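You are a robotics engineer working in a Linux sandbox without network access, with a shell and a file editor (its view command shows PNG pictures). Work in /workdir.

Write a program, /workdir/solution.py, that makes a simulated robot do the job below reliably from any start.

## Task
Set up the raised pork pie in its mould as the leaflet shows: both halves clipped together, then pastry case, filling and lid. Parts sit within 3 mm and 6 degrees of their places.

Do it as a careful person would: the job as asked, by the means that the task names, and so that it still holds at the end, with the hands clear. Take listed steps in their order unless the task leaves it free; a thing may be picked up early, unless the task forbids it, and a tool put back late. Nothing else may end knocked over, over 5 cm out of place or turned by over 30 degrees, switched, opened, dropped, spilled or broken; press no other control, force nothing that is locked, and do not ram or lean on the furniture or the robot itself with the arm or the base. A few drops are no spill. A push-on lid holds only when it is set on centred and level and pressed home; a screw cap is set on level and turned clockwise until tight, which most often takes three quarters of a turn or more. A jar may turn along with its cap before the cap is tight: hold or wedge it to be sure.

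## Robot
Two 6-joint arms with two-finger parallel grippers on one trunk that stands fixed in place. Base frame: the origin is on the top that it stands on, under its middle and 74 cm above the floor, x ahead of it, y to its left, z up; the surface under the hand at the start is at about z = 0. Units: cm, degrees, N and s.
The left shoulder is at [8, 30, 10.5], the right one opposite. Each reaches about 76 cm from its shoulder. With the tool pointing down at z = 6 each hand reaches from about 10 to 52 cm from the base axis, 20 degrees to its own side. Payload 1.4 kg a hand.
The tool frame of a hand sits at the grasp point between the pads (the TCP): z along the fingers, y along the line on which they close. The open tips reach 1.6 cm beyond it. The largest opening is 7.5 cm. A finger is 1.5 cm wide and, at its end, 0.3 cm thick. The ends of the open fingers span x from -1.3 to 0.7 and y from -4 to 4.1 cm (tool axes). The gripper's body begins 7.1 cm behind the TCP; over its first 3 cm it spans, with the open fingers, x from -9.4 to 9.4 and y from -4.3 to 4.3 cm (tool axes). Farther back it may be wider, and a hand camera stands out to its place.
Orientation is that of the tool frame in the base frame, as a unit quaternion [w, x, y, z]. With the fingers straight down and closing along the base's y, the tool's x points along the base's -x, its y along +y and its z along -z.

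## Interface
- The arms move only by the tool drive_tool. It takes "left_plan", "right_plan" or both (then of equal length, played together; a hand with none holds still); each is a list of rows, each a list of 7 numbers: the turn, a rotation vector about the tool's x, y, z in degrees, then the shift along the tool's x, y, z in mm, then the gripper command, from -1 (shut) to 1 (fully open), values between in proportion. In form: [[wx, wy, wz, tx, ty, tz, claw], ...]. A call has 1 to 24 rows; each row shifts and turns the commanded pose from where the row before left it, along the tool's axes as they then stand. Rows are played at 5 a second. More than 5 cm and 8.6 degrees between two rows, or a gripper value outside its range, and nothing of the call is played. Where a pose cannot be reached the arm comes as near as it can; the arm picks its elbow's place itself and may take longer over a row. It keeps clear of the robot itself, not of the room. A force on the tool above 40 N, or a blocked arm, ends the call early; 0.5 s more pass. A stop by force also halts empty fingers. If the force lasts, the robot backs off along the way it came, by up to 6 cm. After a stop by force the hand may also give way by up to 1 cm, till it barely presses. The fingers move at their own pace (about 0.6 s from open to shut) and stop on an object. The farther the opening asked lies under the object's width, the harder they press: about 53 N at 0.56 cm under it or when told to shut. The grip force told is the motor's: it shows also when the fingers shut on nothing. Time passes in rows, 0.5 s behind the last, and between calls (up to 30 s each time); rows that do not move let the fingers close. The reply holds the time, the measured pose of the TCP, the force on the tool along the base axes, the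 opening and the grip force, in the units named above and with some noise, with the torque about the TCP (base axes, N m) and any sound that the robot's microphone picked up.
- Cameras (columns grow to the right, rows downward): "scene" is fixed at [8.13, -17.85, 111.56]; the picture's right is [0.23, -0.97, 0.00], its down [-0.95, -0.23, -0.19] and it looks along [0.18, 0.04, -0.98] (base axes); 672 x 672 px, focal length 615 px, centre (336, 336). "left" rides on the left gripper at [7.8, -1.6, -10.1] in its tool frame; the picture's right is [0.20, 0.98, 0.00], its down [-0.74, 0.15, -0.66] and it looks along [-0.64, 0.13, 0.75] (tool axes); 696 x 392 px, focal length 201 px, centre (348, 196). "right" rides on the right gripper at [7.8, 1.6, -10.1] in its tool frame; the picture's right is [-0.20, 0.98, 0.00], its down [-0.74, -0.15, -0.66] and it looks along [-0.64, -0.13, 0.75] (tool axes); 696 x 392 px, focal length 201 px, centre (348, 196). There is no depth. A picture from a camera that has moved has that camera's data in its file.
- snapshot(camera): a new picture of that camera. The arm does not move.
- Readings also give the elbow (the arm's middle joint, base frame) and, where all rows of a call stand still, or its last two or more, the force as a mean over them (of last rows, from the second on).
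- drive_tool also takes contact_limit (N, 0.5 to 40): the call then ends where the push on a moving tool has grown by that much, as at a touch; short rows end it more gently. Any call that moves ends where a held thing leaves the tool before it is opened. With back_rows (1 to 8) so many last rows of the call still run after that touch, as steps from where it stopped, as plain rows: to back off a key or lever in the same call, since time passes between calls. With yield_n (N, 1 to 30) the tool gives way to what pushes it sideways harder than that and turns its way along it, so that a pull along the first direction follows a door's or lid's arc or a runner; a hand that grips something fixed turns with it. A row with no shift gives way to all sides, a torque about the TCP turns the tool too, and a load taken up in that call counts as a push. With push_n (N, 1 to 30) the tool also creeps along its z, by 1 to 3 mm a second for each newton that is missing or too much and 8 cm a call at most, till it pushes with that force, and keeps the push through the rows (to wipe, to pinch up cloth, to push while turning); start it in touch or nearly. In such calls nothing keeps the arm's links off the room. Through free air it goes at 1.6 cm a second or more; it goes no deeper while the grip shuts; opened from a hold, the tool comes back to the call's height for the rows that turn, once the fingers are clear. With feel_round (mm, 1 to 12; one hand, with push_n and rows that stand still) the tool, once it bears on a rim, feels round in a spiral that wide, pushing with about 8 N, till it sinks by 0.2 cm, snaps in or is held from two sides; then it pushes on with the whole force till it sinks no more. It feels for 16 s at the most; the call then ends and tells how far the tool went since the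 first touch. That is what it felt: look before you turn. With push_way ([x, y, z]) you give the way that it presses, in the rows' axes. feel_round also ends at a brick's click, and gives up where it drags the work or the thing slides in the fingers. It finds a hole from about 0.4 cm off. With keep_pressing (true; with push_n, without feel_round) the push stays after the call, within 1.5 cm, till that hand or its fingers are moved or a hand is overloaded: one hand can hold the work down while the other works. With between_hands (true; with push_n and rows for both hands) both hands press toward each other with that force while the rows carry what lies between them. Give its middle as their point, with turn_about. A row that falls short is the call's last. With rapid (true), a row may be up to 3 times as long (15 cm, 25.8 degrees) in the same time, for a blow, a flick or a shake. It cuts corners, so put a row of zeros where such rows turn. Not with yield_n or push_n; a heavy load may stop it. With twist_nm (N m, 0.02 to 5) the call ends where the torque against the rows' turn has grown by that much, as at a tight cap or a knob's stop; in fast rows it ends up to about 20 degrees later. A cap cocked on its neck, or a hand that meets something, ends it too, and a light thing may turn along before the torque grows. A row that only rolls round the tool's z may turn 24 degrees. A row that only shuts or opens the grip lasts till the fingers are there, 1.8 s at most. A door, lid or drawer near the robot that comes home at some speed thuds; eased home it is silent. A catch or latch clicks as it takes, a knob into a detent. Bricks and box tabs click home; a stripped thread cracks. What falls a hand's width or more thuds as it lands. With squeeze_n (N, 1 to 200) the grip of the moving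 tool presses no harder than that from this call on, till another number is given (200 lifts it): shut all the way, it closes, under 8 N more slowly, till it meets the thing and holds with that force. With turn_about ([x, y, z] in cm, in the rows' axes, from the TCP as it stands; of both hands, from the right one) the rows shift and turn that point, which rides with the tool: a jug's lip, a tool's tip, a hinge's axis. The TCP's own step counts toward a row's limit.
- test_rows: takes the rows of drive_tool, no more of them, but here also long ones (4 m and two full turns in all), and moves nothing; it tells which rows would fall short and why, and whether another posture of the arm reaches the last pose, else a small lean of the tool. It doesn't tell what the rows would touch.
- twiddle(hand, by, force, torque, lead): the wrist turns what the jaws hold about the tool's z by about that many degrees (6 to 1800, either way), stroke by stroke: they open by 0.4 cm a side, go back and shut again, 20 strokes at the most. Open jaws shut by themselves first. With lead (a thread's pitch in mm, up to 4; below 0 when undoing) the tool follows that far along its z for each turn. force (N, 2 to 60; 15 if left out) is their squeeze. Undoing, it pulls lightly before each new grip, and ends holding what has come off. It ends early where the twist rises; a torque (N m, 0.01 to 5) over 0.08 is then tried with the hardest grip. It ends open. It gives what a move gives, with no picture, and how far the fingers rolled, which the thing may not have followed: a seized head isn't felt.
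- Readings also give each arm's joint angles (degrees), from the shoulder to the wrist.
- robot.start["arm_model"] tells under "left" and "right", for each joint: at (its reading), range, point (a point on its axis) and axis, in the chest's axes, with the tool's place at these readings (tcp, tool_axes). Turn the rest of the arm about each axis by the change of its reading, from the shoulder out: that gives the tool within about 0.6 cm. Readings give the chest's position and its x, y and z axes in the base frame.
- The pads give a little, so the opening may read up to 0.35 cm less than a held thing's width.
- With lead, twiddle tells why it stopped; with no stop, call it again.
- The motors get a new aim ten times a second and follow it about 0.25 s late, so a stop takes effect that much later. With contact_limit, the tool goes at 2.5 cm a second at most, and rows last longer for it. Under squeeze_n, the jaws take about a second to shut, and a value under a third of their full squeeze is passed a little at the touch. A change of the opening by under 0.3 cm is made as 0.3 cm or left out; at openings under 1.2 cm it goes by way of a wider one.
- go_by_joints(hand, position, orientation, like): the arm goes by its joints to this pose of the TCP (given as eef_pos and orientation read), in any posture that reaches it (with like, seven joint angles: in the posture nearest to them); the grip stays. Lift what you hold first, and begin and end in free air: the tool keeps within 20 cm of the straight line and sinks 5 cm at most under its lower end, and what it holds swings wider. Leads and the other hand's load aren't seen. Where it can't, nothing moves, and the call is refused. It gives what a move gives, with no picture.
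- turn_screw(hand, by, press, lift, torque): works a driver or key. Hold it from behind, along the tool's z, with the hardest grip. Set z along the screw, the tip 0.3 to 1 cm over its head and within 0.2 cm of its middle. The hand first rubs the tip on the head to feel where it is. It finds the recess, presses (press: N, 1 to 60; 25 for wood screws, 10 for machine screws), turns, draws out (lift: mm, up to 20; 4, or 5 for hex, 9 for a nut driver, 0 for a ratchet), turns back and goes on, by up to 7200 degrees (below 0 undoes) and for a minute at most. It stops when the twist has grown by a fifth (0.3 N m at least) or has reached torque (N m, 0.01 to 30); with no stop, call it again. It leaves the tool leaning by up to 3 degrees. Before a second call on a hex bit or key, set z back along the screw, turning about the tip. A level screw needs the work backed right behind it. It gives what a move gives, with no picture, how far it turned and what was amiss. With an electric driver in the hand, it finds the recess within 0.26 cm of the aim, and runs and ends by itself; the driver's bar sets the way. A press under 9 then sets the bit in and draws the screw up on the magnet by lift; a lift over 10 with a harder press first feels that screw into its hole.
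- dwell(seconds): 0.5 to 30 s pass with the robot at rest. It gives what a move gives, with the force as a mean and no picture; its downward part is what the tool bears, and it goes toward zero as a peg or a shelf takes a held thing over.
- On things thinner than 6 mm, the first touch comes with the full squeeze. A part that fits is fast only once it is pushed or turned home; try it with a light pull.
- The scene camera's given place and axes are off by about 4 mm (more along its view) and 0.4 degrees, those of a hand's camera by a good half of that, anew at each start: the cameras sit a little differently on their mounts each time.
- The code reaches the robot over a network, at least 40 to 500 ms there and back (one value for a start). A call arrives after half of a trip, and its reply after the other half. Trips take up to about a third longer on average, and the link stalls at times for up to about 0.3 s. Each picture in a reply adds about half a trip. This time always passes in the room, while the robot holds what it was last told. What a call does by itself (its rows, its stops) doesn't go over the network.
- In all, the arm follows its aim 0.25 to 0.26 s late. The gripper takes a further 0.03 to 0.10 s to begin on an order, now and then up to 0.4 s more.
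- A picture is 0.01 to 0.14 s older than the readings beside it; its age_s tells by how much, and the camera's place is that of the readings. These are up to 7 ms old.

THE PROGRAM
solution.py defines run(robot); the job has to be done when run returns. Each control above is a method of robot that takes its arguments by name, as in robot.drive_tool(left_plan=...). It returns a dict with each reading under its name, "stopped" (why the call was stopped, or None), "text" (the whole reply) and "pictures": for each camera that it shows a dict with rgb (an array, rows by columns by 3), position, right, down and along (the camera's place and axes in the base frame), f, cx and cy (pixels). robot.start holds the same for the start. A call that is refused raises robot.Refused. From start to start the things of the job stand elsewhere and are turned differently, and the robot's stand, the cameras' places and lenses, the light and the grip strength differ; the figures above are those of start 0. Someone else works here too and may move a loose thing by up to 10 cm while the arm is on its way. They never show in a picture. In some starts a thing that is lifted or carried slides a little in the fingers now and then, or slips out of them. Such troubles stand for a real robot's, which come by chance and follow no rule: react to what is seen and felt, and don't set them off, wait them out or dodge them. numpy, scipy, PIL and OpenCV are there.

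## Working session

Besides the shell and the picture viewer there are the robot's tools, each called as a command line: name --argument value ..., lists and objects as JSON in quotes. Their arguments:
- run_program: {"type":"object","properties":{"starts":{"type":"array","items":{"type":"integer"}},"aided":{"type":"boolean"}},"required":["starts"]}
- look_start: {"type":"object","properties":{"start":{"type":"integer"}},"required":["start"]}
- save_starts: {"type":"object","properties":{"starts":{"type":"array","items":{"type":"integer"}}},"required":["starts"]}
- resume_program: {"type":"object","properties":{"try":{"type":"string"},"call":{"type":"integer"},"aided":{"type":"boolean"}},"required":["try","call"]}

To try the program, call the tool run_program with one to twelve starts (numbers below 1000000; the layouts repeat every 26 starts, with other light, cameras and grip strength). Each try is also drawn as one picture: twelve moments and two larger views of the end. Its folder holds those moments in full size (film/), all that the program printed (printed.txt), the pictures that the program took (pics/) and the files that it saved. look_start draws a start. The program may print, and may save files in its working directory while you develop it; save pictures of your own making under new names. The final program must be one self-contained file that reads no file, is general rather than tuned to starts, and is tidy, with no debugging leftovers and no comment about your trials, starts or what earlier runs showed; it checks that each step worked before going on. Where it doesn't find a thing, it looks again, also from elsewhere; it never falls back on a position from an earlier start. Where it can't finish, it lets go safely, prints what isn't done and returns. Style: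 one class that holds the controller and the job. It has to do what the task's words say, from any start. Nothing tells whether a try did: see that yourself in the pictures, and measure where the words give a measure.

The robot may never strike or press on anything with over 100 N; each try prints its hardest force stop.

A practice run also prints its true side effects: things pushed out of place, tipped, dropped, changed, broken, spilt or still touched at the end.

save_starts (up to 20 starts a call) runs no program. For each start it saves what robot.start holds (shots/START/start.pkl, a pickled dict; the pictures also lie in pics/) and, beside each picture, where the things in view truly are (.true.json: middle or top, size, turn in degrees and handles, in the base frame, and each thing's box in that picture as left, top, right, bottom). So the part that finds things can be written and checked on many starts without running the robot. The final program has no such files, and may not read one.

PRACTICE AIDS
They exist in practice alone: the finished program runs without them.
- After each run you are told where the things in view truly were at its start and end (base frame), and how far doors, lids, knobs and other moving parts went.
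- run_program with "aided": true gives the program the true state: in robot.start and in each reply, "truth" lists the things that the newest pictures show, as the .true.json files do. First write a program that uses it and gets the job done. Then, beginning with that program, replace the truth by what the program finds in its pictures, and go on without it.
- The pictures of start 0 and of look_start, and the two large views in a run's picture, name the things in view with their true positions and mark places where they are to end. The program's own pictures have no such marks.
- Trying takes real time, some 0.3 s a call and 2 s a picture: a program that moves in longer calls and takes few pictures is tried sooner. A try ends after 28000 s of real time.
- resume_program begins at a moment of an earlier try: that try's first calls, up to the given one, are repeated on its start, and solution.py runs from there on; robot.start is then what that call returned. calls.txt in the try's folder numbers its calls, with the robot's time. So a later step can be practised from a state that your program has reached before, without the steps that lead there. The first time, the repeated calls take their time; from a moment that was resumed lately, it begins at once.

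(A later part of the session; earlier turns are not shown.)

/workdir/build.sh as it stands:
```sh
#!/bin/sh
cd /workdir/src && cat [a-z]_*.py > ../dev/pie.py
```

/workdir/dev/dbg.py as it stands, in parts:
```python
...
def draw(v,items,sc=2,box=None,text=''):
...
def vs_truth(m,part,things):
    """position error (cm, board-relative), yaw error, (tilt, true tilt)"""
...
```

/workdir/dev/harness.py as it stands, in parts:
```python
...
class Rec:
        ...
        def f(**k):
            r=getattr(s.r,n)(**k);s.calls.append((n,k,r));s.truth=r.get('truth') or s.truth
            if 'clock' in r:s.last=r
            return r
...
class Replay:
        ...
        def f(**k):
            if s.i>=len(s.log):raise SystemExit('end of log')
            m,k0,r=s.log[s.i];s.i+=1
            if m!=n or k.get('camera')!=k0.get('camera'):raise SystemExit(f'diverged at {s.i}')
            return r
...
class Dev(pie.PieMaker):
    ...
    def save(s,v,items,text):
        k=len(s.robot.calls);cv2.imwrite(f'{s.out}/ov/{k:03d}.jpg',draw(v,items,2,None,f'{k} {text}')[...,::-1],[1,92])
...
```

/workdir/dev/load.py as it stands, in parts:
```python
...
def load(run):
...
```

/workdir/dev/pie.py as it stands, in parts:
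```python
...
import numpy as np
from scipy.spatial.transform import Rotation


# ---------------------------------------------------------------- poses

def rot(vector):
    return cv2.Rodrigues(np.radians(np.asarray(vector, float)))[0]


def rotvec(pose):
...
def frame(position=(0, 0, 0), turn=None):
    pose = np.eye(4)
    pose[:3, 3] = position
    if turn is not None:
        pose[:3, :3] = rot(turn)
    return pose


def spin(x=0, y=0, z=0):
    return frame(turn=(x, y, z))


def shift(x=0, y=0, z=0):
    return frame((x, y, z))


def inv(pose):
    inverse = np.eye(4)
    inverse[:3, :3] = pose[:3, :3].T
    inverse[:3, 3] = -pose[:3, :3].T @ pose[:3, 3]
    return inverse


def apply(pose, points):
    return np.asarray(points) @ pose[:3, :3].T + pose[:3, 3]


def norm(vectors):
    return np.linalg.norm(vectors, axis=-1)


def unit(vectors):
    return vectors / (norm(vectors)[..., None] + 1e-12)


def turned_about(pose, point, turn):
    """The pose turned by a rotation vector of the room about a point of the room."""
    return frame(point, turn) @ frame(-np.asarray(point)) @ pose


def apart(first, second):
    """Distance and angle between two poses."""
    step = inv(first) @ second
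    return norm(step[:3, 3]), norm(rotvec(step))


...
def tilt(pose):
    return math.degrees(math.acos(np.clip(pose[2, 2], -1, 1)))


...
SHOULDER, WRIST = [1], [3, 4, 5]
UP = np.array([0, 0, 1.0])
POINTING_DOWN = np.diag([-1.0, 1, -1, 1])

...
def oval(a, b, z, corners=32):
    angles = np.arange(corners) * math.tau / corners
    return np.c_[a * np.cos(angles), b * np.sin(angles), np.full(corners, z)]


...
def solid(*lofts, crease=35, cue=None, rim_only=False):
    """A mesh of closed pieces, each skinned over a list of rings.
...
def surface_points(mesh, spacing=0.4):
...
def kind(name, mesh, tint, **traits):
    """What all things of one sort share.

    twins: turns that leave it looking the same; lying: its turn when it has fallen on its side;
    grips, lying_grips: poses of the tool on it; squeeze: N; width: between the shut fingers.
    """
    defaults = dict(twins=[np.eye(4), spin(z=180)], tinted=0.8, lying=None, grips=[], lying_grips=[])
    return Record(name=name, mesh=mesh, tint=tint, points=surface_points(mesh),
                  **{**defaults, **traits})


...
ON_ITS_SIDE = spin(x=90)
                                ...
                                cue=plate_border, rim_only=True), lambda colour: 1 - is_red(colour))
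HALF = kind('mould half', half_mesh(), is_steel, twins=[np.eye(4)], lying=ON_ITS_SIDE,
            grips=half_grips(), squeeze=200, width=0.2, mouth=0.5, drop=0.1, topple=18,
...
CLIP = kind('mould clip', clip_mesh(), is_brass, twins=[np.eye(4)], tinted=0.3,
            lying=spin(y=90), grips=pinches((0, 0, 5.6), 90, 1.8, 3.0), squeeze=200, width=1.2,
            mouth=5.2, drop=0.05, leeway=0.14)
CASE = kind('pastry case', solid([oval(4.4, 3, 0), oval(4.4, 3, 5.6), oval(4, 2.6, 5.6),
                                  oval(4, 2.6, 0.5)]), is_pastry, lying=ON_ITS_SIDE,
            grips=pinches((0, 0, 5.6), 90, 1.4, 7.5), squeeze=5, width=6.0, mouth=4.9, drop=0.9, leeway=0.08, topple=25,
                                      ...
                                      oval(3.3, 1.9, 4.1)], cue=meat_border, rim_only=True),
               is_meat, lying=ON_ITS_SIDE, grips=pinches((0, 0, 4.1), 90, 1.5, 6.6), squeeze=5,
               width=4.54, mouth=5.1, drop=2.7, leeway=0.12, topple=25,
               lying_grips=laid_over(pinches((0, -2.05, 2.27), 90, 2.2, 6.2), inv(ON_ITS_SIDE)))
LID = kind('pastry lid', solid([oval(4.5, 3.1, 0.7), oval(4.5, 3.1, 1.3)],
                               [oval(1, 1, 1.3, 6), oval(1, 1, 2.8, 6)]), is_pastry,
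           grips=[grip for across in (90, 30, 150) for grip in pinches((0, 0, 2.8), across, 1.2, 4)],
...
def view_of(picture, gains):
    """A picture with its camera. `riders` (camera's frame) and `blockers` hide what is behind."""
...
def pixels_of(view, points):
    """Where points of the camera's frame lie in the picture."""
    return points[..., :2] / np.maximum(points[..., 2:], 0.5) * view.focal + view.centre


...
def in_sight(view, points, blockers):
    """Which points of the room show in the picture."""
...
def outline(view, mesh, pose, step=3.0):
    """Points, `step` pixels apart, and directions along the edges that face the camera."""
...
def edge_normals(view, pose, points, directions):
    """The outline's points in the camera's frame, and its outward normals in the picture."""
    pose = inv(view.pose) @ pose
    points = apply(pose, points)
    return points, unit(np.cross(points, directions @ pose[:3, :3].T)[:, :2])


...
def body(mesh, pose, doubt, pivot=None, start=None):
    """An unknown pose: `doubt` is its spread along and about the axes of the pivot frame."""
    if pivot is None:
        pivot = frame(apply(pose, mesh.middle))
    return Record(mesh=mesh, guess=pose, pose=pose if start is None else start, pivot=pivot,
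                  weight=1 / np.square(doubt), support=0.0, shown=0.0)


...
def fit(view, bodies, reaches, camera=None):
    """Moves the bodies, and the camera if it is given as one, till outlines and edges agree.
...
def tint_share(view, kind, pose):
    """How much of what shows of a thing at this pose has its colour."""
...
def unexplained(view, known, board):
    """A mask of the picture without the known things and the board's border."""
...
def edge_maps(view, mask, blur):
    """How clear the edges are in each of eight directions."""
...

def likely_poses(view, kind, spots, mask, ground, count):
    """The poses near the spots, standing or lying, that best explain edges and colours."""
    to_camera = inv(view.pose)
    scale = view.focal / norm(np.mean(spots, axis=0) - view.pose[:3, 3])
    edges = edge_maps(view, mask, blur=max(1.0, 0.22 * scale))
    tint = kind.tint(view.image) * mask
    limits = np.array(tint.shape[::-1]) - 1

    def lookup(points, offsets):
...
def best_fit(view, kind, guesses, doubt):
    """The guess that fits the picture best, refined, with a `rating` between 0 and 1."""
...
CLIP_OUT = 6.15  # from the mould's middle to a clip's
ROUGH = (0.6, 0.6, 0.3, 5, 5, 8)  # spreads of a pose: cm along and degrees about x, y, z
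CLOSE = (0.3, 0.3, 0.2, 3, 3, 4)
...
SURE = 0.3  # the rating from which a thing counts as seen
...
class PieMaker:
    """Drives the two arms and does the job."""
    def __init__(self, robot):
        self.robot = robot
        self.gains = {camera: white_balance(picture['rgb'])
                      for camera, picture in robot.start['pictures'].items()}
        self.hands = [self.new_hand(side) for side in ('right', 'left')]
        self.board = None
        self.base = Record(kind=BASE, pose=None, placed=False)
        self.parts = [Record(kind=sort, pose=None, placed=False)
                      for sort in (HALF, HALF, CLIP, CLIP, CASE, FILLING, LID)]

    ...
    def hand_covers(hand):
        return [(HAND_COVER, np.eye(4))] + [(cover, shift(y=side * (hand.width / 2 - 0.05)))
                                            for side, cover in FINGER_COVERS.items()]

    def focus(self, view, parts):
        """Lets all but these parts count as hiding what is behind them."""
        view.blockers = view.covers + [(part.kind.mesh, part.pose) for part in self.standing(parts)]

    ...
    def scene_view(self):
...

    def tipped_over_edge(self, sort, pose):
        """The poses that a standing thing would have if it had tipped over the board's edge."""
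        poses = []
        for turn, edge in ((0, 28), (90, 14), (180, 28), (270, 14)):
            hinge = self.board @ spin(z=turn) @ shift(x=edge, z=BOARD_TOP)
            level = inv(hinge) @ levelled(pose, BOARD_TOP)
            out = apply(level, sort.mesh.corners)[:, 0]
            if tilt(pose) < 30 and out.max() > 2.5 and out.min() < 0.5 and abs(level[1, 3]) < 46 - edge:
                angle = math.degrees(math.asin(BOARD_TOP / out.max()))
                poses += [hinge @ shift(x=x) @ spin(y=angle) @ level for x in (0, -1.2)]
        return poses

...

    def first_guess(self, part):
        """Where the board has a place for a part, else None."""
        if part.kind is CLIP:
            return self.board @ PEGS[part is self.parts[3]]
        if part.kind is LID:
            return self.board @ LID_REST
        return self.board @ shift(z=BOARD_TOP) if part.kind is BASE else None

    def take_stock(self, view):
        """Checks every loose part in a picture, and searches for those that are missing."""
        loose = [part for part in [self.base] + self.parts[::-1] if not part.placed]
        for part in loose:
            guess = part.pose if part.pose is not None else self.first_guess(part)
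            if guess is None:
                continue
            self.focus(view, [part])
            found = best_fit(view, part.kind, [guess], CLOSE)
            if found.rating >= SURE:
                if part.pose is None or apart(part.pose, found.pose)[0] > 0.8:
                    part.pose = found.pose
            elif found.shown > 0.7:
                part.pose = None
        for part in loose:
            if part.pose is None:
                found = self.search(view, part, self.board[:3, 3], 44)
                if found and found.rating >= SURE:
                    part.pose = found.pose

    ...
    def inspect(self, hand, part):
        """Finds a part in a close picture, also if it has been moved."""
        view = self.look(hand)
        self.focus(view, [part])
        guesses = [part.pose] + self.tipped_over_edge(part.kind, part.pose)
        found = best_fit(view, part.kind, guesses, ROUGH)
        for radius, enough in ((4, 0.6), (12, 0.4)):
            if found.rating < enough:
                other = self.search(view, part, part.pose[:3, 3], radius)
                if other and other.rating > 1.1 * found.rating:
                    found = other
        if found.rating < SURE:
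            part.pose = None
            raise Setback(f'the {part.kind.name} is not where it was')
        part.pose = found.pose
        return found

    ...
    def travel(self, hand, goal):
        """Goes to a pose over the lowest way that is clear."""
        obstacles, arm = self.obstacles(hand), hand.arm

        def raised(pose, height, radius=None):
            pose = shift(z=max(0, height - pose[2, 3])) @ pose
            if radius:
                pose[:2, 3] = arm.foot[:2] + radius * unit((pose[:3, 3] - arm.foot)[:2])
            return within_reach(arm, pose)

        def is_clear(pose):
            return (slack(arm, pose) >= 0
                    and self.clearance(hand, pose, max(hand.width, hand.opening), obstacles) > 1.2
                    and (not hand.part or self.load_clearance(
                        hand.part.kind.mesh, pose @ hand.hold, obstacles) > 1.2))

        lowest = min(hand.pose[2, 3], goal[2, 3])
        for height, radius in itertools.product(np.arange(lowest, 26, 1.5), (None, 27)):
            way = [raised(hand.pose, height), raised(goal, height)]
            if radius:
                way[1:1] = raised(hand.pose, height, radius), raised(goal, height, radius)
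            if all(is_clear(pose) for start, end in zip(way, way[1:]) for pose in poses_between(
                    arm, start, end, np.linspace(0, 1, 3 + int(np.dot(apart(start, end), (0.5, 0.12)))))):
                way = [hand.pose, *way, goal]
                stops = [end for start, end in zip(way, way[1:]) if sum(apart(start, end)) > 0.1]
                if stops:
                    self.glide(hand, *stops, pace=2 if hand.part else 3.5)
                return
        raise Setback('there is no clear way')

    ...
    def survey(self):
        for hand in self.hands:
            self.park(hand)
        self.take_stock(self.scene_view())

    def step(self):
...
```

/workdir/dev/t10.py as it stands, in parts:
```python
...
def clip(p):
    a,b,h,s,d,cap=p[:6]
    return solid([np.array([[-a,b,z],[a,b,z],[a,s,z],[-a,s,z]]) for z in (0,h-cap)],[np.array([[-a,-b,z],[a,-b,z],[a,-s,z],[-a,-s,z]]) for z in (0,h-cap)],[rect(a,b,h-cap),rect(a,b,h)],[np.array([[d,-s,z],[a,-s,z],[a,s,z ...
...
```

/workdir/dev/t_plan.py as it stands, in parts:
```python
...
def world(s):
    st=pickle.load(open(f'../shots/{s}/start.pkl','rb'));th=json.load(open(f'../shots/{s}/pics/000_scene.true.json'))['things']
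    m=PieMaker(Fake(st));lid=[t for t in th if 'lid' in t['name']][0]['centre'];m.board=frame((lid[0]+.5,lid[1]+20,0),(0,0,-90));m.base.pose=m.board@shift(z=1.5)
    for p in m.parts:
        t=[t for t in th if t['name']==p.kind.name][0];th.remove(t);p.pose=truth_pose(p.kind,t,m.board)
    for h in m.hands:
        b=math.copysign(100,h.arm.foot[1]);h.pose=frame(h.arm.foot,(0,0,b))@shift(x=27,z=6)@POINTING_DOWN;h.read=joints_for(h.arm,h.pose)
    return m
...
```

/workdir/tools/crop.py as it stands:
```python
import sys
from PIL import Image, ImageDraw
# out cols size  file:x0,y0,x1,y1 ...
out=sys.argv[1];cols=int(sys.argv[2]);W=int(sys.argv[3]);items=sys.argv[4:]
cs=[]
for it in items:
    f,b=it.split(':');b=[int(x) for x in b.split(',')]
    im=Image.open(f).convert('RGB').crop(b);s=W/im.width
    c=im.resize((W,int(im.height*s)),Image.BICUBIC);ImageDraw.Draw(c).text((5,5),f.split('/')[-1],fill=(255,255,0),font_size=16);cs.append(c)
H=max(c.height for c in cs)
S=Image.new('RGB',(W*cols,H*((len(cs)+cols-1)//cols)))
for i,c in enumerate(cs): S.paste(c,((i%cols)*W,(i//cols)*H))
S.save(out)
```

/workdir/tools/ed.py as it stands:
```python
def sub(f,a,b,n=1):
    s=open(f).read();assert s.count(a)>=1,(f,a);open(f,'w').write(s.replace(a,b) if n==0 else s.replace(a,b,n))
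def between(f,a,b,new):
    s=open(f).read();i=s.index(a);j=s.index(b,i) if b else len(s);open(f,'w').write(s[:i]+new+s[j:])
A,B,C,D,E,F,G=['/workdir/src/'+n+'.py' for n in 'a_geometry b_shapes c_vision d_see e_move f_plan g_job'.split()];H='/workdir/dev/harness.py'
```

```bash
cd /workdir && cut -c1-200 runs/015_start4/dev.log; R=runs/015_start4/ov; ls $R | tr '\n' ' '
```

```text
  1  stock
  2   glide r 2 [  1. -57.  16.] miss [0.12 0.06 0.08]
  3   glide l 2 [ 1. 57. 16.] miss [-0.05  0.03 -0.1 ]
  4  stock
  4  take half right 2.0 [-0.68 3.20 4.58|0.0 -10.0 0.0]  [ 51.   4. 114.  55.   8.  51.]
  6   glide r 2 [23. -7. 12.] miss [-0.12  0.08 -0.14]
  7  look r fix 0.87 brd 0.76
  7  inspect half 0.58 [-21.13 -10.59 1.68|0.4 -0.5 89.9] (array([-0.11,  0.09,  0.18]), -1.1472615269728692, (1, 0))
  7  take half right 2.0 [-0.68 3.20 4.58|0.0 -10.0 0.0]  [ 52.   4. 114.  56.   8.  52.]
  8   glide r 1 [23. -7.  9.] miss [ 0.17 -0.08  0.08]
  9  look r fix 0.05 brd 0.71 half 0.55/0.8[-21.14 -10.58 90.1]
 10   glide r 1 [23. -7.  6.] miss [-0.11 -0.14  0.03]
 11  look r fix 0.13 brd 0.67 half 0.53/0.9[-21.16 -10.58 89.8]
 12   nudge J1 0.00(+0.18) J3 0.00(+0.17) J4 -0.24(+0.00) J6 1.77(+0.25)
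 13   nudge J2 -0.35(+0.31) J4 -0.14(+0.24)
 14   nudge J3 -0.33(+0.09) J6 -1.61(+0.13)
 15  look r fix 0.06 brd 0.68 half 0.52/0.9[-21.15 -10.58 89.8]
 16  fingers 0 -> 0.25 60.0 N
 17   glide r 1 [23. -7.  9.] miss [-0.01  0.11 -0.04]
 18  look r fix 0.03 brd 0.70 held 0.35 at [-21.02 -10.76 3.07|-0.8 -0.8 88.6] e(-0.1 -0.0 -0.1 -1 1/2) Fz-1.7 SLID[-0.03 0.03 0.22|1.4 0.3 0.8]
 19  SETBACK a move was stopped: stopped in row 7 (right hand): the held thing left the tool; the commanded pose is now the measured one
 20  fingers 1.2 -> 1.2 0.1 N
 21   glide r 1 [27. -9. 14.] miss [-0.03  0.01  0.01]
 23   glide r 2 [  1. -57.  16.] miss [-0.13 -0.25  0.34]
 24  stock
 24  take half right 1.9 [-0.68 3.20 4.58|0.0 -10.0 0.0]  [ 65.  -8. 128.  50.  28.  61.]
 26   glide r 2 [20. -9. 12.] miss [-0.28 -0.16 -0.44]
 27  look r fix 0.19 brd 0.71
 27  SETBACK the mould half is not where it was
 28   glide r 1 [20. -9. 15.] miss [ 0.1  -0.15 -0.02]
 30   glide r 2 [  1. -57.  16.] miss [-0.42 -0.22  0.41]
 31  stock
 31  take half right 2.0 [-0.68 3.20 4.58|0.0 -10.0 0.0]  [ 64.  -5. 124.  54.  26.  61.]
 33   glide r 2 [20. -9. 12.] miss [-0.13 -0.4  -0.33]
 34  look r fix 0.04 brd 0.70
 34  SETBACK the mould half is not where it was
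 35   glide r 1 [20. -9. 15.] miss [ 0.02 -0.04 -0.24]
 37   glide r 2 [  1. -57.  16.] miss [-0.46 -0.16  0.48]
 38  stock
 38  take half right 2.0 [-0.68 3.20 4.58|0.0 -10.0 0.0]  [ 64.  -5. 124.  54.  26.  61.]
 40   glide r 2 [20. -9. 12.] miss [-0.23 -0.28 -0.46]
 41  look r fix 0.04 brd 0.72
 41  SETBACK the mould half is not where it was
 42   glide r 1 [20. -9. 15.] miss [ 0.14 -0.05 -0.09]
001.jpg 004.jpg 007.jpg 009.jpg 011.jpg 015.jpg 018.jpg 024.jpg 027.jpg 031.jpg 034.jpg 038.jpg 041.jpg 
```

```bash
cd /workdir && R=runs/015_start4/ov; python3 tools/crop.py pics/a.png 2 760 $R/015.jpg:300,100,1100,620 $R/018.jpg:300,100,1100,620 $R/027.jpg:300,100,1100,620 $R/024.jpg:400,500,900,825; python3 - <<'E'
import pickle
s,c=pickle.load(open('/workdir/runs/015_start4/calls.pkl','rb'))
print(c[18][2]['text'][:1200]); print([t for t in c[23][2]['truth'] if 'half' in t['name']])
E
```

```text
clock: 47.9
left_eef_pos: [1.18, 56.71, 16.47]
left_orientation: [-0.002, 0.764, -0.645, -0.003]
left_force: [0.7, -1.1, -0.8]
left_wrist_torque: [0.0, -0.03, 0.02]
left_gripper_width: 7.5
left_grasp_force: 0.0
left_joint angles: [-100.1, 9.7, 0.0, 84.9, 84.9, 90.1, -0.4]
left_elbow: [4.89, 36.3, 36.5]
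right_eef_pos: [26.98, -10.21, 9.85]
right_orientation: [0.09, 0.131, 0.987, -0.016]
right_force: [-0.1, -1.4, -0.5]
right_wrist_torque: [0.05, -0.01, 0.04]
right_gripper_width: 0.0
right_grasp_force: 45.2
right_joint angles: [41.4, 4.0, 0.0, 105.3, 65.2, 99.0, 56.1]
right_elbow: [8.89, -27.39, 36.81]
right joints allow a turn about the tool's z of: [60.0, -190.0]
chest position: [-0.01, 0.0, 10.5]
chest axes: [[1.0, 0.0, 0.0], [0.0, 1.0, 0.0], [0.0, 0.0, 1.0]]
stopped in row 7 (right hand): the held thing left the tool; the commanded pose is now the measured one
[{'name': 'mould half', 'centre': [21.8, -11.8, 3.9], 'size': [13.2, 3.3, 5.2], 'yaw': 5.0, 'tilt': 20, 'foot_top_z': [0.0, 7.7]}, {'name': 'mould half', 'centre': [44.3, -23.1, 4.1], 'size': [13.2, 3.3, 5.2], 'yaw': -96.0, 'tilt': 0, 'foot_top_z': [1.5, 6.7]}]
```

View /workdir/pics/a.png

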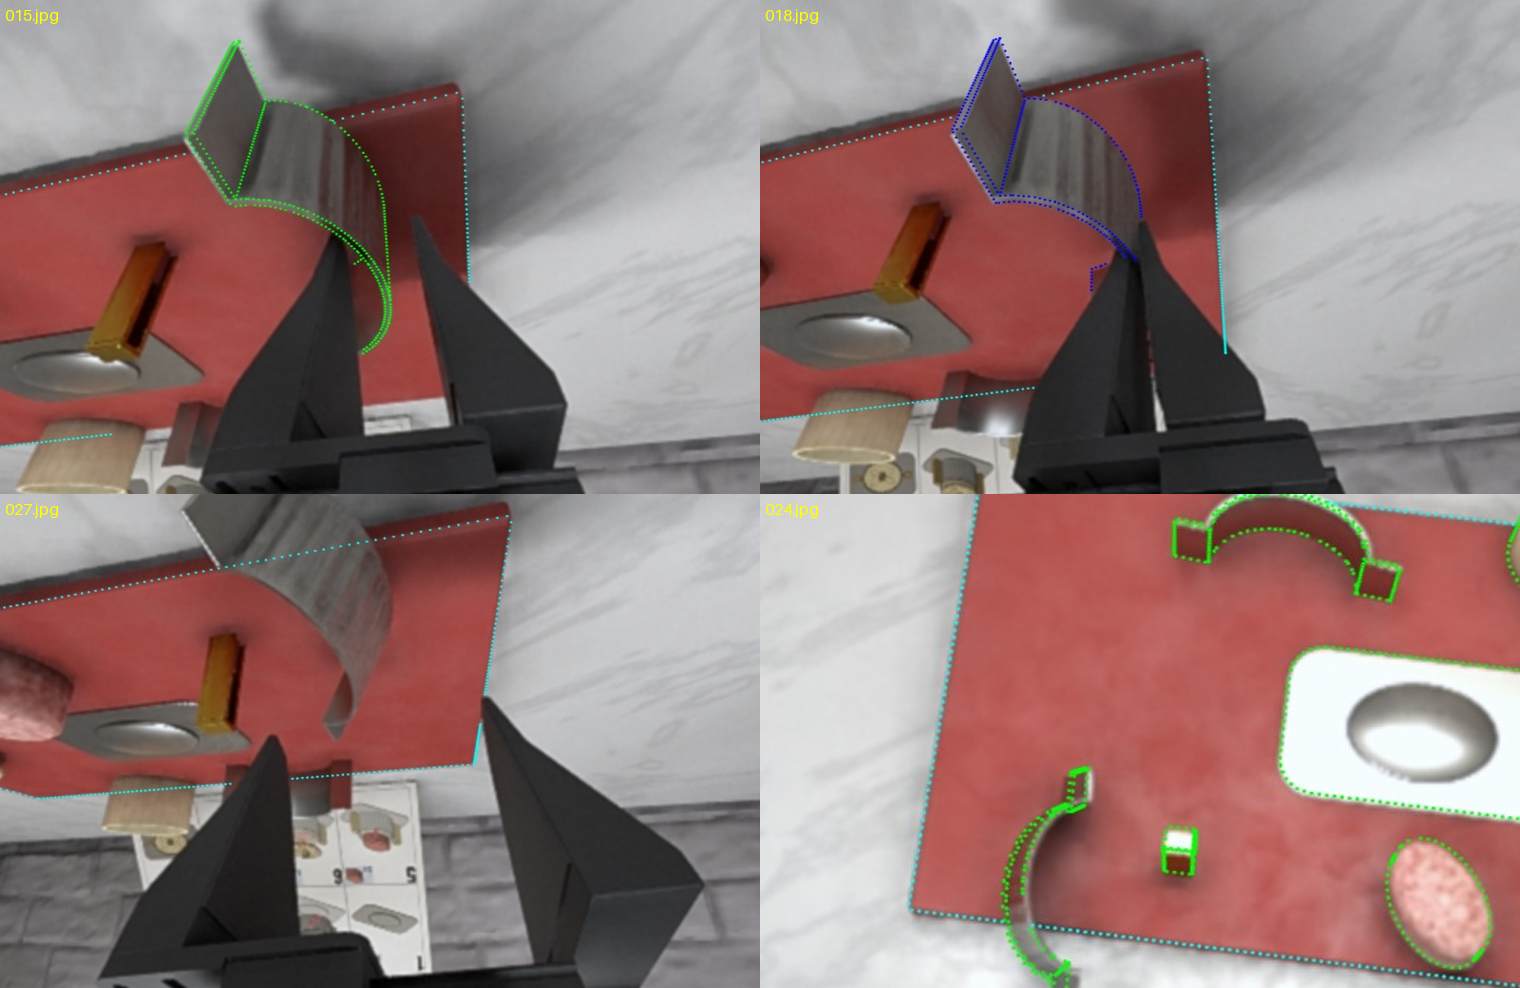

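```bash
cd /workdir && cat dev/t_scene.py; PYTHONPATH=tools python3 - <<'E'
from ed import *
sub(A,"from scipy.spatial.transform import Rotation","from scipy.spatial import ConvexHull\nfrom scipy.spatial.transform import Rotation")
sub(A,'''def apart(first, second):''','''def swung(pose, point, start, end):
    """The pose turned about a point, so that one direction of the room goes over into another."""
    axis = np.cross(start, end)
    return turned_about(pose, point, unit(axis) * math.degrees(math.atan2(norm(axis), start @ end)))


def apart(first, second):''')
sub(A,'''UP = np.array([0, 0, 1.0])
''','')
sub(A,'''# ---------------------------------------------------------------- poses

''','''# ---------------------------------------------------------------- poses

UP = np.array([0, 0, 1.0])


''')
sub(B,'''    twins: turns that leave it looking the same; lying: its turn when it has fallen on its side;
''','''    twins: turns that leave it the same; rests: its turns when it stands or has fallen over;
''')
sub(B,"tinted=0.8, lying=None, grips=[], lying_grips=[])","tinted=0.8, rests=[np.eye(4)], grips=[],\n                    lying_grips=[])")
sub(B,"twins=[np.eye(4)], lying=ON_ITS_SIDE,","twins=[np.eye(4)], rests=[np.eye(4), ON_ITS_SIDE, spin(x=-90)],")
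sub(B,"lying=spin(y=90), ","rests=[np.eye(4), spin(y=90)], ")
sub(B,"is_pastry, lying=ON_ITS_SIDE,","is_pastry, rests=[np.eye(4), ON_ITS_SIDE],")
sub(B,"is_meat, lying=ON_ITS_SIDE,","is_meat, rests=[np.eye(4), ON_ITS_SIDE],")
sub(B,"LID = kind('pastry lid', solid([oval(4.5, 3.1, 0.7), oval(4.5, 3.1, 1.3)],\n","LID = kind('pastry lid', solid([oval(3.8, 2.4, 0), oval(3.8, 2.4, 0.7)],\n                               [oval(4.5, 3.1, 0.7), oval(4.5, 3.1, 1.3)],\n")
between(C,"def likely_poses(",None,'''def likely_poses(view, kind, spots, mask, at_rest, count):
    """The poses near the spots, standing or lying, that best explain edges and colours."""
    to_camera = inv(view.pose)
    scale = view.focal / norm(np.mean(spots, axis=0) - view.pose[:3, 3])
    edges = edge_maps(view, mask, blur=max(1.0, 0.22 * scale))
    tint = kind.tint(view.image) * mask
    limits = np.array(tint.shape[::-1]) - 1

    def lookup(points, offsets):
        pixels = pixels_of(view, points + (offsets @ to_camera[:3, :3].T)[:, None])
        return tuple(np.clip(pixels.round().astype(int), 0, limits).transpose(2, 0, 1)[::-1])

    promise = (cv2.GaussianBlur(edges.sum(0), (0, 0), 2 * scale)
               * cv2.GaussianBlur(tint, (0, 0), 2 * scale))
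    promise = promise[lookup(apply(to_camera, [(0, 0, 3)]), spots)][:, 0]
    edges -= 0.7 * edges.mean(0)
    grid = np.array([(x, y, 0) for x in np.arange(-1.8, 2, 0.4) for y in np.arange(-1.8, 2, 0.4)])
    inner = kind.points[::len(kind.points) // 25]
    found = []
    for spot, rest in itertools.product(spots[np.argsort(-promise)[:4 * count]], kind.rests):
        for yaw in range(0, 360 // len(kind.twins) if rest[2, 2] > 0.5 else 180, 10):
            pose = at_rest(kind, frame(spot, (0, 0, yaw)) @ rest @ frame(-kind.centre))
            points, normals = edge_normals(view, pose, *outline(view, kind.mesh, pose, 0.6 * scale))
            layers = np.round(np.arctan2(*normals.T[::-1]) * 8 / math.pi).astype(int) % 8
            scores = edges[(layers, *lookup(points, grid))].sum(1) / max(len(points), 1)
            scores *= 0.1 + tint[lookup(apply(to_camera @ pose, inner), grid)].mean(1)
            found.append((scores.max(), frame(grid[scores.argmax()]) @ pose))
    best = []
    for _, pose in sorted(found, key=lambda entry: -entry[0]):
        if all(gap > 1.5 or angle > 25 for gap, angle in (apart(pose, other) for other in best)):
            best.append(pose)
            if len(best) == count:
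                break
    return best


def rated_fit(view, kind, guess, doubt, reach):
    """A guess refined by edges up to `reach` cm off, with a `rating` between 0 and 1."""
    scale = view.focal / norm(guess[:3, 3] - view.pose[:3, 3])
    found = body(kind.mesh, guess, doubt)
    fit(view, [found], np.maximum(1, reach * scale * np.array([1, 0.7, 0.5, 0.3, 0.15, 0])))
    found.rating = (found.support * min(1, found.shown / 0.6)
                    * min(1, tint_share(view, kind, found.pose) / kind.tinted))
    return found


''')
sub(B,'''    return Record(name=name, mesh=mesh, tint=tint, points=surface_points(mesh),
''','''    points = surface_points(mesh)
    return Record(name=name, mesh=mesh, tint=tint, points=points, centre=points.mean(0),
''')
between(D,"    def tipped_over_edge(","    def first_guess(",'''    def at_rest(self, sort, pose):
        """Where a thing that is let down at this pose comes to rest on the board or the table."""
        for _ in range(4):
            points, centre = apply(pose, sort.points), apply(pose, sort.centre)
            ground = self.ground(points)
            lifts = ground - points[:, 2]
            pose = shift(z=lifts.max()) @ pose
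            low = lifts > lifts.max() - 2
            if np.ptp(ground) == 0 and np.abs(pose[2, :3]).max() > 0.9999:
                break
            planes = ConvexHull(np.c_[points[:, :2] - centre[:2], lifts][low],
                                qhull_options='QJ').equations
            planes = planes[planes[:, 2] > 0.8]
            if not len(planes):
                break
            normal = planes[np.argmin(-planes[:, 3] / planes[:, 2]), :3]
            if normal[2] > 0.99995:
                break
            pose = swung(pose, apply(pose, sort.centre), UP, normal)
        return pose

    def resting_fit(self, view, sort, guesses):
        """The best fit of a resting thing near one of the guesses, also tipped over the edge."""
        poses = []
        for guess in guesses:
            centre = apply(guess, sort.centre)
            axis = np.abs(guess[2, :3]).argmax()
            level = swung(guess, centre, guess[:3, axis] * np.sign(guess[2, axis]), UP)
            place = apply(inv(self.board), centre)[:2]
            outward = self.board[:3, :2] @ (np.sign(place) * (np.abs(place) > (26.5, 12.5)))
            for start in (guess, level, frame(outward) @ level, frame(-outward) @ level):
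                pose = self.at_rest(sort, start)
                if all(np.dot(apart(pose, other), (2, 0.25)) > 1 for other in poses):
                    poses.append(pose)
        fits = sorted((rated_fit(view, sort, pose, RESTING, 0.7) for pose in poses),
                      key=lambda found: -found.rating)
        return max((rated_fit(view, sort, self.at_rest(sort, found.pose), RESTING, 0.35)
                    for found in fits[:3]), key=lambda found: found.rating)

    def search(self, view, part, centre, radius):
        """Looks for a part all round a point; gives its best fit, or None."""
        spots = apply(self.board, [(3.625 * x, 3.75 * y, 0) for x in range(-14, 15)
                                   for y in range(-8, 5)])
        spots = spots[(spots[:, 0] > 8) & (np.abs(spots - centre)[:, :2] < radius + 2).all(1)]
        spots[:, 2] = self.ground(spots)
        self.focus(view, [part])
        spots = spots[in_sight(view, spots + (0, 0, 3), view.covers)]
        if not len(spots):
            return None
        mask = unexplained(view, view.blockers, self.board)
        guesses = likely_poses(view, part.kind, spots, mask, self.at_rest, 8 if radius > 8 else 4)
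        return self.resting_fit(view, part.kind, guesses)

''')
sub(D,"ROUGH = (0.6, 0.6, 0.3, 5, 5, 8)  # spreads","RESTING = (0.6, 0.6, 0.03, 0.4, 0.4, 8)  # spreads")
sub(D,"found = best_fit(view, part.kind, [guess], CLOSE)","found = rated_fit(view, part.kind, guess, RESTING, 0.4)")
between(D,"        guesses = [part.pose] + self.tipped","        if found.rating < SURE:\n            part.pose = None",'''        found = max(rated_fit(view, part.kind, part.pose, CLOSE, 0.6),
                    self.resting_fit(view, part.kind, [part.pose]), key=lambda one: one.rating)
        for radius, enough in ((3, 0.5), (12, 0.4)):
            if found.rating < enough:
                other = self.search(view, part, part.pose[:3, 3], radius)
                if other and other.rating > 1.1 * found.rating:
                    found = other
        found = rated_fit(view, part.kind, found.pose, CLOSE, 0.3)
''')
E
./build.sh; cd dev; cat > t_rest.py <<'E'
from t_plan import *
for s in range(26):
    m=world(s);th=json.load(open(f'../shots/{s}/pics/000_scene.true.json'))['things']
    for p in m.parts:
        if tilt(p.pose)>3:
            t=time.time();q=m.at_rest(p.kind,p.pose);t=time.time()-t
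            print(s,p.kind.name,'true tilt %.0f z %.1f -> %.0f z %.1f  diff %.0f  %.0fms'%(tilt(p.pose),apply(p.pose,p.kind.mesh.middle)[2],tilt(q),apply(q,p.kind.mesh.middle)[2],apart(p.pose,q)[1],t*1e3))
E
OMP_NUM_THREADS=1 python3 t_rest.py
```

```text
import sys,pickle,json,time
from dbg import *
class Fake:
    def __init__(s,st):s.start=st
    def snapshot(s,camera):return s.start
for s in map(int,sys.argv[1:]):
    st=pickle.load(open(f'../shots/{s}/start.pkl','rb'));th=json.load(open(f'../shots/{s}/pics/000_scene.true.json'))['things']
    m=PieMaker(Fake(st));t=time.time()
    try:v=m.scene_view()
    except Setback as e:print(s,e);continue
    m.take_stock(v);out=[];good=[]
    for p in [m.base]+m.parts:
        n=p.kind.name.split()[1]
        if p.pose is None:out.append(n+' MISSING');continue
        m.focus(v,[p]);r=best_fit(v,p.kind,[p.pose],CLOSE).rating;e=vs_truth(m,p,th);good.append('%.2f'%r)
        if e and (norm(e[0])>.9 or abs(e[1])>8 or abs(e[2][0]-e[2][1])>9):out.append(f'{n} {e[0]} {e[1]:.0f} {e[2]} r{r:.2f}')
    print(s,'%.0fs'%(time.time()-t),' '.join(good),'|','; '.join(out),flush=True)
    q=pixels_of(v,apply(inv(v.pose)@m.board,oblong(-38,38,-22,18,0)));lo=np.maximum(q.min(0),0);hi=q.max(0)
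    im=draw(v,[(BOARD,m.board,(0,255,255))]+[(p.kind.mesh,p.pose) for p in m.standing()],2,(*lo,*hi),str(s));cv2.imwrite(f'/tmp/sc_{s}.png',im[...,::-1])
0 pork filling true tilt 90 z 2.3 -> 90 z 2.3  diff 0  0ms
1 mould half true tilt 21 z 3.9 -> 19 z 3.8  diff 26  2ms
2 pork filling true tilt 90 z 2.3 -> 90 z 2.3  diff 0  0ms
3 pork filling true tilt 25 z 2.7 -> 25 z 2.7  diff 1  1ms
5 mould half true tilt 12 z 3.7 -> 12 z 3.7  diff 6  1ms
7 pork filling true tilt 24 z 3.2 -> 23 z 3.1  diff 1  2ms
8 pork filling true tilt 23 z 2.7 -> 22 z 2.7  diff 1  2ms
10 mould half true tilt 19 z 3.8 -> 19 z 3.8  diff 25  2ms
13 mould half true tilt 15 z 3.8 -> 15 z 3.8  diff 11  1ms
15 pork filling true tilt 24 z 3.1 -> 24 z 3.0  diff 0  1ms
16 pork filling true tilt 24 z 3.1 -> 24 z 3.1  diff 1  1ms
17 mould half true tilt 14 z 3.7 -> 13 z 3.7  diff 14  1ms
17 pork filling true tilt 19 z 3.0 -> 19 z 3.0  diff 0  1ms
18 mould half true tilt 10 z 3.6 -> 113 z 3.3  diff 104  2ms
18 pork filling true tilt 20 z 2.9 -> 20 z 2.9  diff 0  1ms
19 pork filling true tilt 16 z 2.9 -> 17 z 2.9  diff 1  1ms
20 mould half true tilt 20 z 3.9 -> 20 z 3.8  diff 20  2ms
20 pork filling true tilt 90 z 2.3 -> 90 z 2.3  diff 0  0ms
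21 mould half true tilt 90 z 1.7 -> 93 z 2.2  diff 6  1ms
22 pork filling true tilt 90 z 2.3 -> 90 z 2.3  diff 0  0ms
23 mould half true tilt 15 z 3.8 -> 14 z 3.7  diff 22  1ms
23 pork filling true tilt 90 z 2.3 -> 90 z 2.3  diff 0  0ms
24 mould half true tilt 90 z 2.5 -> 90 z 2.4  diff 9  1ms
25 pork filling true tilt 90 z 2.3 -> 90 z 2.3  diff 0  0ms
```

```bash
cd /workdir/dev && sed -i 's/r=best_fit(v,p.kind,\[p.pose\],CLOSE).rating/r=rated_fit(v,p.kind,p.pose,RESTING,.3).rating/' t_scene.py && export OMP_NUM_THREADS=1 && (python3 t_scene.py $(seq 0 12) > /tmp/a.txt & python3 t_scene.py $(seq 13 25) > /tmp/b.txt; wait; cat /tmp/a.txt /tmp/b.txt | cut -c1-230)
```

```text
0 13s 0.90 0.57 0.60 0.61 0.56 0.70 0.70 | filling MISSING
1 15s 0.86 0.40 0.66 0.65 0.52 0.70 0.56 0.59 | half [ -8.99 -20.27  -0.75] 17 (90, 21) r0.40
2 16s 0.88 0.57 0.58 0.79 0.41 0.71 0.29 | clip [ 9.2  -3.44  0.  ] 156 (0, 0) r0.41; filling MISSING; lid [14.53  6.07 -0.8 ] -84 (0, 0) r0.29
3 14s 0.72 0.61 0.61 0.53 0.50 0.33 | clip MISSING; case [-1.1  -0.94  0.19] -67 (90, 0) r0.50; filling MISSING
4 12s 0.90 0.65 0.68 0.84 0.64 0.68 0.47 0.68 | 
5 13s 0.37 0.42 0.61 0.61 0.57 0.51 0.73 | half [-0.14 -0.13 -0.03] -9 (12, 12) r0.42; case MISSING
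6 14s 0.91 0.59 0.60 0.70 0.61 0.71 0.49 0.65 | 
7 13s 0.86 0.61 0.62 0.68 0.58 0.63 0.66 | filling MISSING
8 13s 0.78 0.62 0.69 0.57 0.53 0.79 0.72 0.72 | filling [-0.01  0.19 -0.03] -29 (25, 23) r0.72
9 15s 0.91 0.32 0.64 0.65 0.56 0.68 0.54 0.61 | half [  6.42 -15.26  -0.52] 162 (11, 0) r0.32
10 14s 0.92 0.53 0.61 0.58 0.62 0.75 0.69 | half [ 3.76  0.22 -1.5 ] 180 (0, 0) r0.53; filling MISSING
11 13s 0.91 0.47 0.60 0.63 0.57 0.69 0.69 | half [ 3.74 -0.16 -1.5 ] 179 (0, 0) r0.47; filling MISSING
12 15s 0.76 0.64 0.69 0.59 0.47 0.49 | clip MISSING; filling MISSING; lid [12.74 10.43 -0.8 ] 31 (0, 0) r0.49
13 13s 0.91 0.61 0.71 0.70 0.61 0.75 0.72 | filling MISSING
14 13s 0.90 0.63 0.66 0.78 0.55 0.76 0.54 0.60 | 
15 13s 0.89 0.61 0.66 0.68 0.70 0.73 0.65 0.62 | 
16 13s 0.90 0.64 0.64 0.65 0.57 0.73 0.59 0.70 | 
17 13s 0.91 0.55 0.63 0.80 0.57 0.75 0.62 | filling MISSING
18 15s 0.90 0.63 0.63 0.58 0.49 0.67 0.45 0.62 | 
19 15s 0.89 0.30 0.63 0.64 0.63 0.71 0.56 0.59 | half [  7.15 -21.17  -1.5 ] -40 (0, 0) r0.30
20 15s 0.92 0.41 0.66 0.71 0.75 0.64 0.64 | half [-0.91 -1.45 -0.15] -1 (15, 20) r0.41; clip MISSING
21 14s 0.89 0.63 0.59 0.51 0.55 0.50 0.62 | half MISSING
22 15s 0.93 0.65 0.67 0.72 0.75 0.69 | clip MISSING; filling MISSING
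23 14s 0.87 0.45 0.57 0.69 0.59 0.73 0.58 0.57 | 
24 13s 0.91 0.55 0.70 0.69 0.59 0.73 0.74 | half [ 0.88  1.48 -0.05] 4 (90, 90) r0.55; filling MISSING
25 14s 0.91 0.61 0.61 0.68 0.56 0.35 0.00 | clip [ 17.88 -10.9    0.  ] 153 (0, 0) r0.56; case [0.53 0.39 0.19] -6 (90, 0) r0.35; filling MISSING; lid [13.65 -2.28 -0.8 ] -48 (0, 0) r0.00
```

```bash
cd /workdir && PYTHONPATH=tools python3 - <<'E'
from ed import *
sub(E,"        lowest = min(hand.pose[2, 3], goal[2, 3])\n","        lowest = min(hand.pose[2, 3], goal[2, 3]) if hand.part else 12.5\n")
sub(G,"        self.take_stock(self.scene_view())\n        setbacks = 0","        self.scene_view()\n        setbacks = 0")
sub(D,"        self.board = None\n","        self.board = None\n        self.mirages = []  # (kind, place) of what a closer look did not bear out\n")
sub(D,'''        guesses = likely_poses(view, part.kind, spots, mask, self.at_rest, 8 if radius > 8 else 4)
        return self.resting_fit(view, part.kind, guesses)
''','''        guesses = likely_poses(view, part.kind, spots, mask, self.at_rest, 8 if radius > 8 else 4)
        guesses = [pose for pose in guesses if not any(
            sort is part.kind and norm(apply(pose, sort.centre) - place) < 2.5
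            for sort, place in self.mirages)]
        return self.resting_fit(view, part.kind, guesses) if guesses else None
''')
E
./build.sh; cd dev; cat > t_insp.py <<'E'
# t_insp run call kind : replays inspect on a saved look
import pickle,sys
from dbg import *
import pie
run,k,name=sys.argv[1],int(sys.argv[2]),sys.argv[3]
start,calls=pickle.load(open(f'../runs/{run}/calls.pkl','rb'));s={s['call']:s for s in pickle.load(open(f'../runs/{run}/states.pkl','rb'))}[k]
class F:pass
r=F();r.start=start;m=PieMaker(r);hand=[h for h in m.hands if h.side==s['side']][0];m.board=s['board']
todo=list(s['parts'])
for p in [m.base]+m.parts:
    e=next((e for e in todo if e[0]==p.kind.name.split()[1]),None)
    if e:p.pose,p.placed=e[1:];todo=[x for x in todo if x is not e]
part=[p for p in m.parts if not p.placed and name in p.kind.name][0]
v=view_of(calls[k-1][2]['pictures'][s['side']],m.gains[s['side']]);v.pose=s['cam'];hand.width=s['width'];mount=inv(s['tool'])@s['cam']
v.riders=[(a,inv(mount)@b) for a,b in m.hand_covers(hand)];v.covers=[];m.look=lambda h:v
p0=part.pose;T=calls[k-1][2].get('truth')
if T:print('before',vs_truth(m,part,T))
try:f=m.inspect(hand,part);print(f.rating,f.support,f.shown,T and vs_truth(m,part,T))
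except Setback as e:print(e)
Image.fromarray(draw(v,[(part.kind.mesh,p0,(0,0,255))]+([(part.kind.mesh,part.pose)] if part.pose is not None else []),2)).save('../pics/a.png')
E
export OMP_NUM_THREADS=1; python3 t_insp.py 015_start4 27 half;  python3 t_insp.py 015_start4 34 half
```

```text
before (array([-0.06,  0.23,  0.41]), -3.8510307693024686, (20, 20))
0.5287515790399343 0.5287515790399343 1.0 (array([-0.05,  0.13,  0.03]), -0.18237483018435796, (20, 20))
before (array([-0.09,  0.04,  0.39]), -3.6966369964546857, (17, 20))
0.5313084551195777 0.5313084551195777 1.0 (array([-0.01,  0.12, -0.03]), 0.1580807252663874, (20, 20))
```

run_program --starts '[4]' --aided true

```text
start 4: the program ran to its end; ended at 428 s after 207 calls; force stops 0; side effects: none; picture: runs/016_start4/film.png
truly, at the start (base frame, cm): mould half middle [23.5, -9.3, 4.1], turned 1.0 degrees; mould half middle [44.3, -23.1, 4.1], turned -96.0 degrees; mould clip middle [24.5, -19.0, 4.3], turned -90.0 degrees; mould clip middle [24.5, -45.0, 4.3], turned -90.0 degrees; pastry case middle [45.4, -40.5, 4.3], turned -109.0 degrees; pork filling middle [23.6, -33.6, 3.6], turned -139.0 degrees; pastry lid middle [33.5, -52.0, 3.7], turned -90.0 degrees; mould base middle [34.0, -32.0, 1.9], turned -90.0 degrees; red prep board middle [34.0, -32.0, 1.8], turned -90.0 degrees
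truly, at the end (base frame, cm): mould half middle [35.6, -31.9, 4.4], turned -89.0 degrees; mould half middle [32.2, -32.1, 4.4], turned 92.0 degrees; mould clip middle [33.7, -25.9, 4.6], turned 91.0 degrees; mould clip middle [34.1, -38.3, 4.6], turned -88.0 degrees; pastry case middle [45.1, -40.4, 4.3], turned -109.0 degrees; pork filling middle [23.6, -33.6, 3.6], turned -139.0 degrees; pastry lid middle [33.5, -52.0, 3.7], turned -90.0 degrees; mould base middle [34.0, -32.0, 1.9], turned -90.0 degrees; red prep board middle [34.0, -32.0, 1.8], turned -90.0 degrees; pork pie leaflet middle [64.4, -32.0, 13.3], turned -91.0 degrees
Setback: the fingers missed the pastry case.
Setback: the fingers missed the pastry case.
Setback: the fingers missed the pastry case.
Setback: the fingers missed the pastry case.
```

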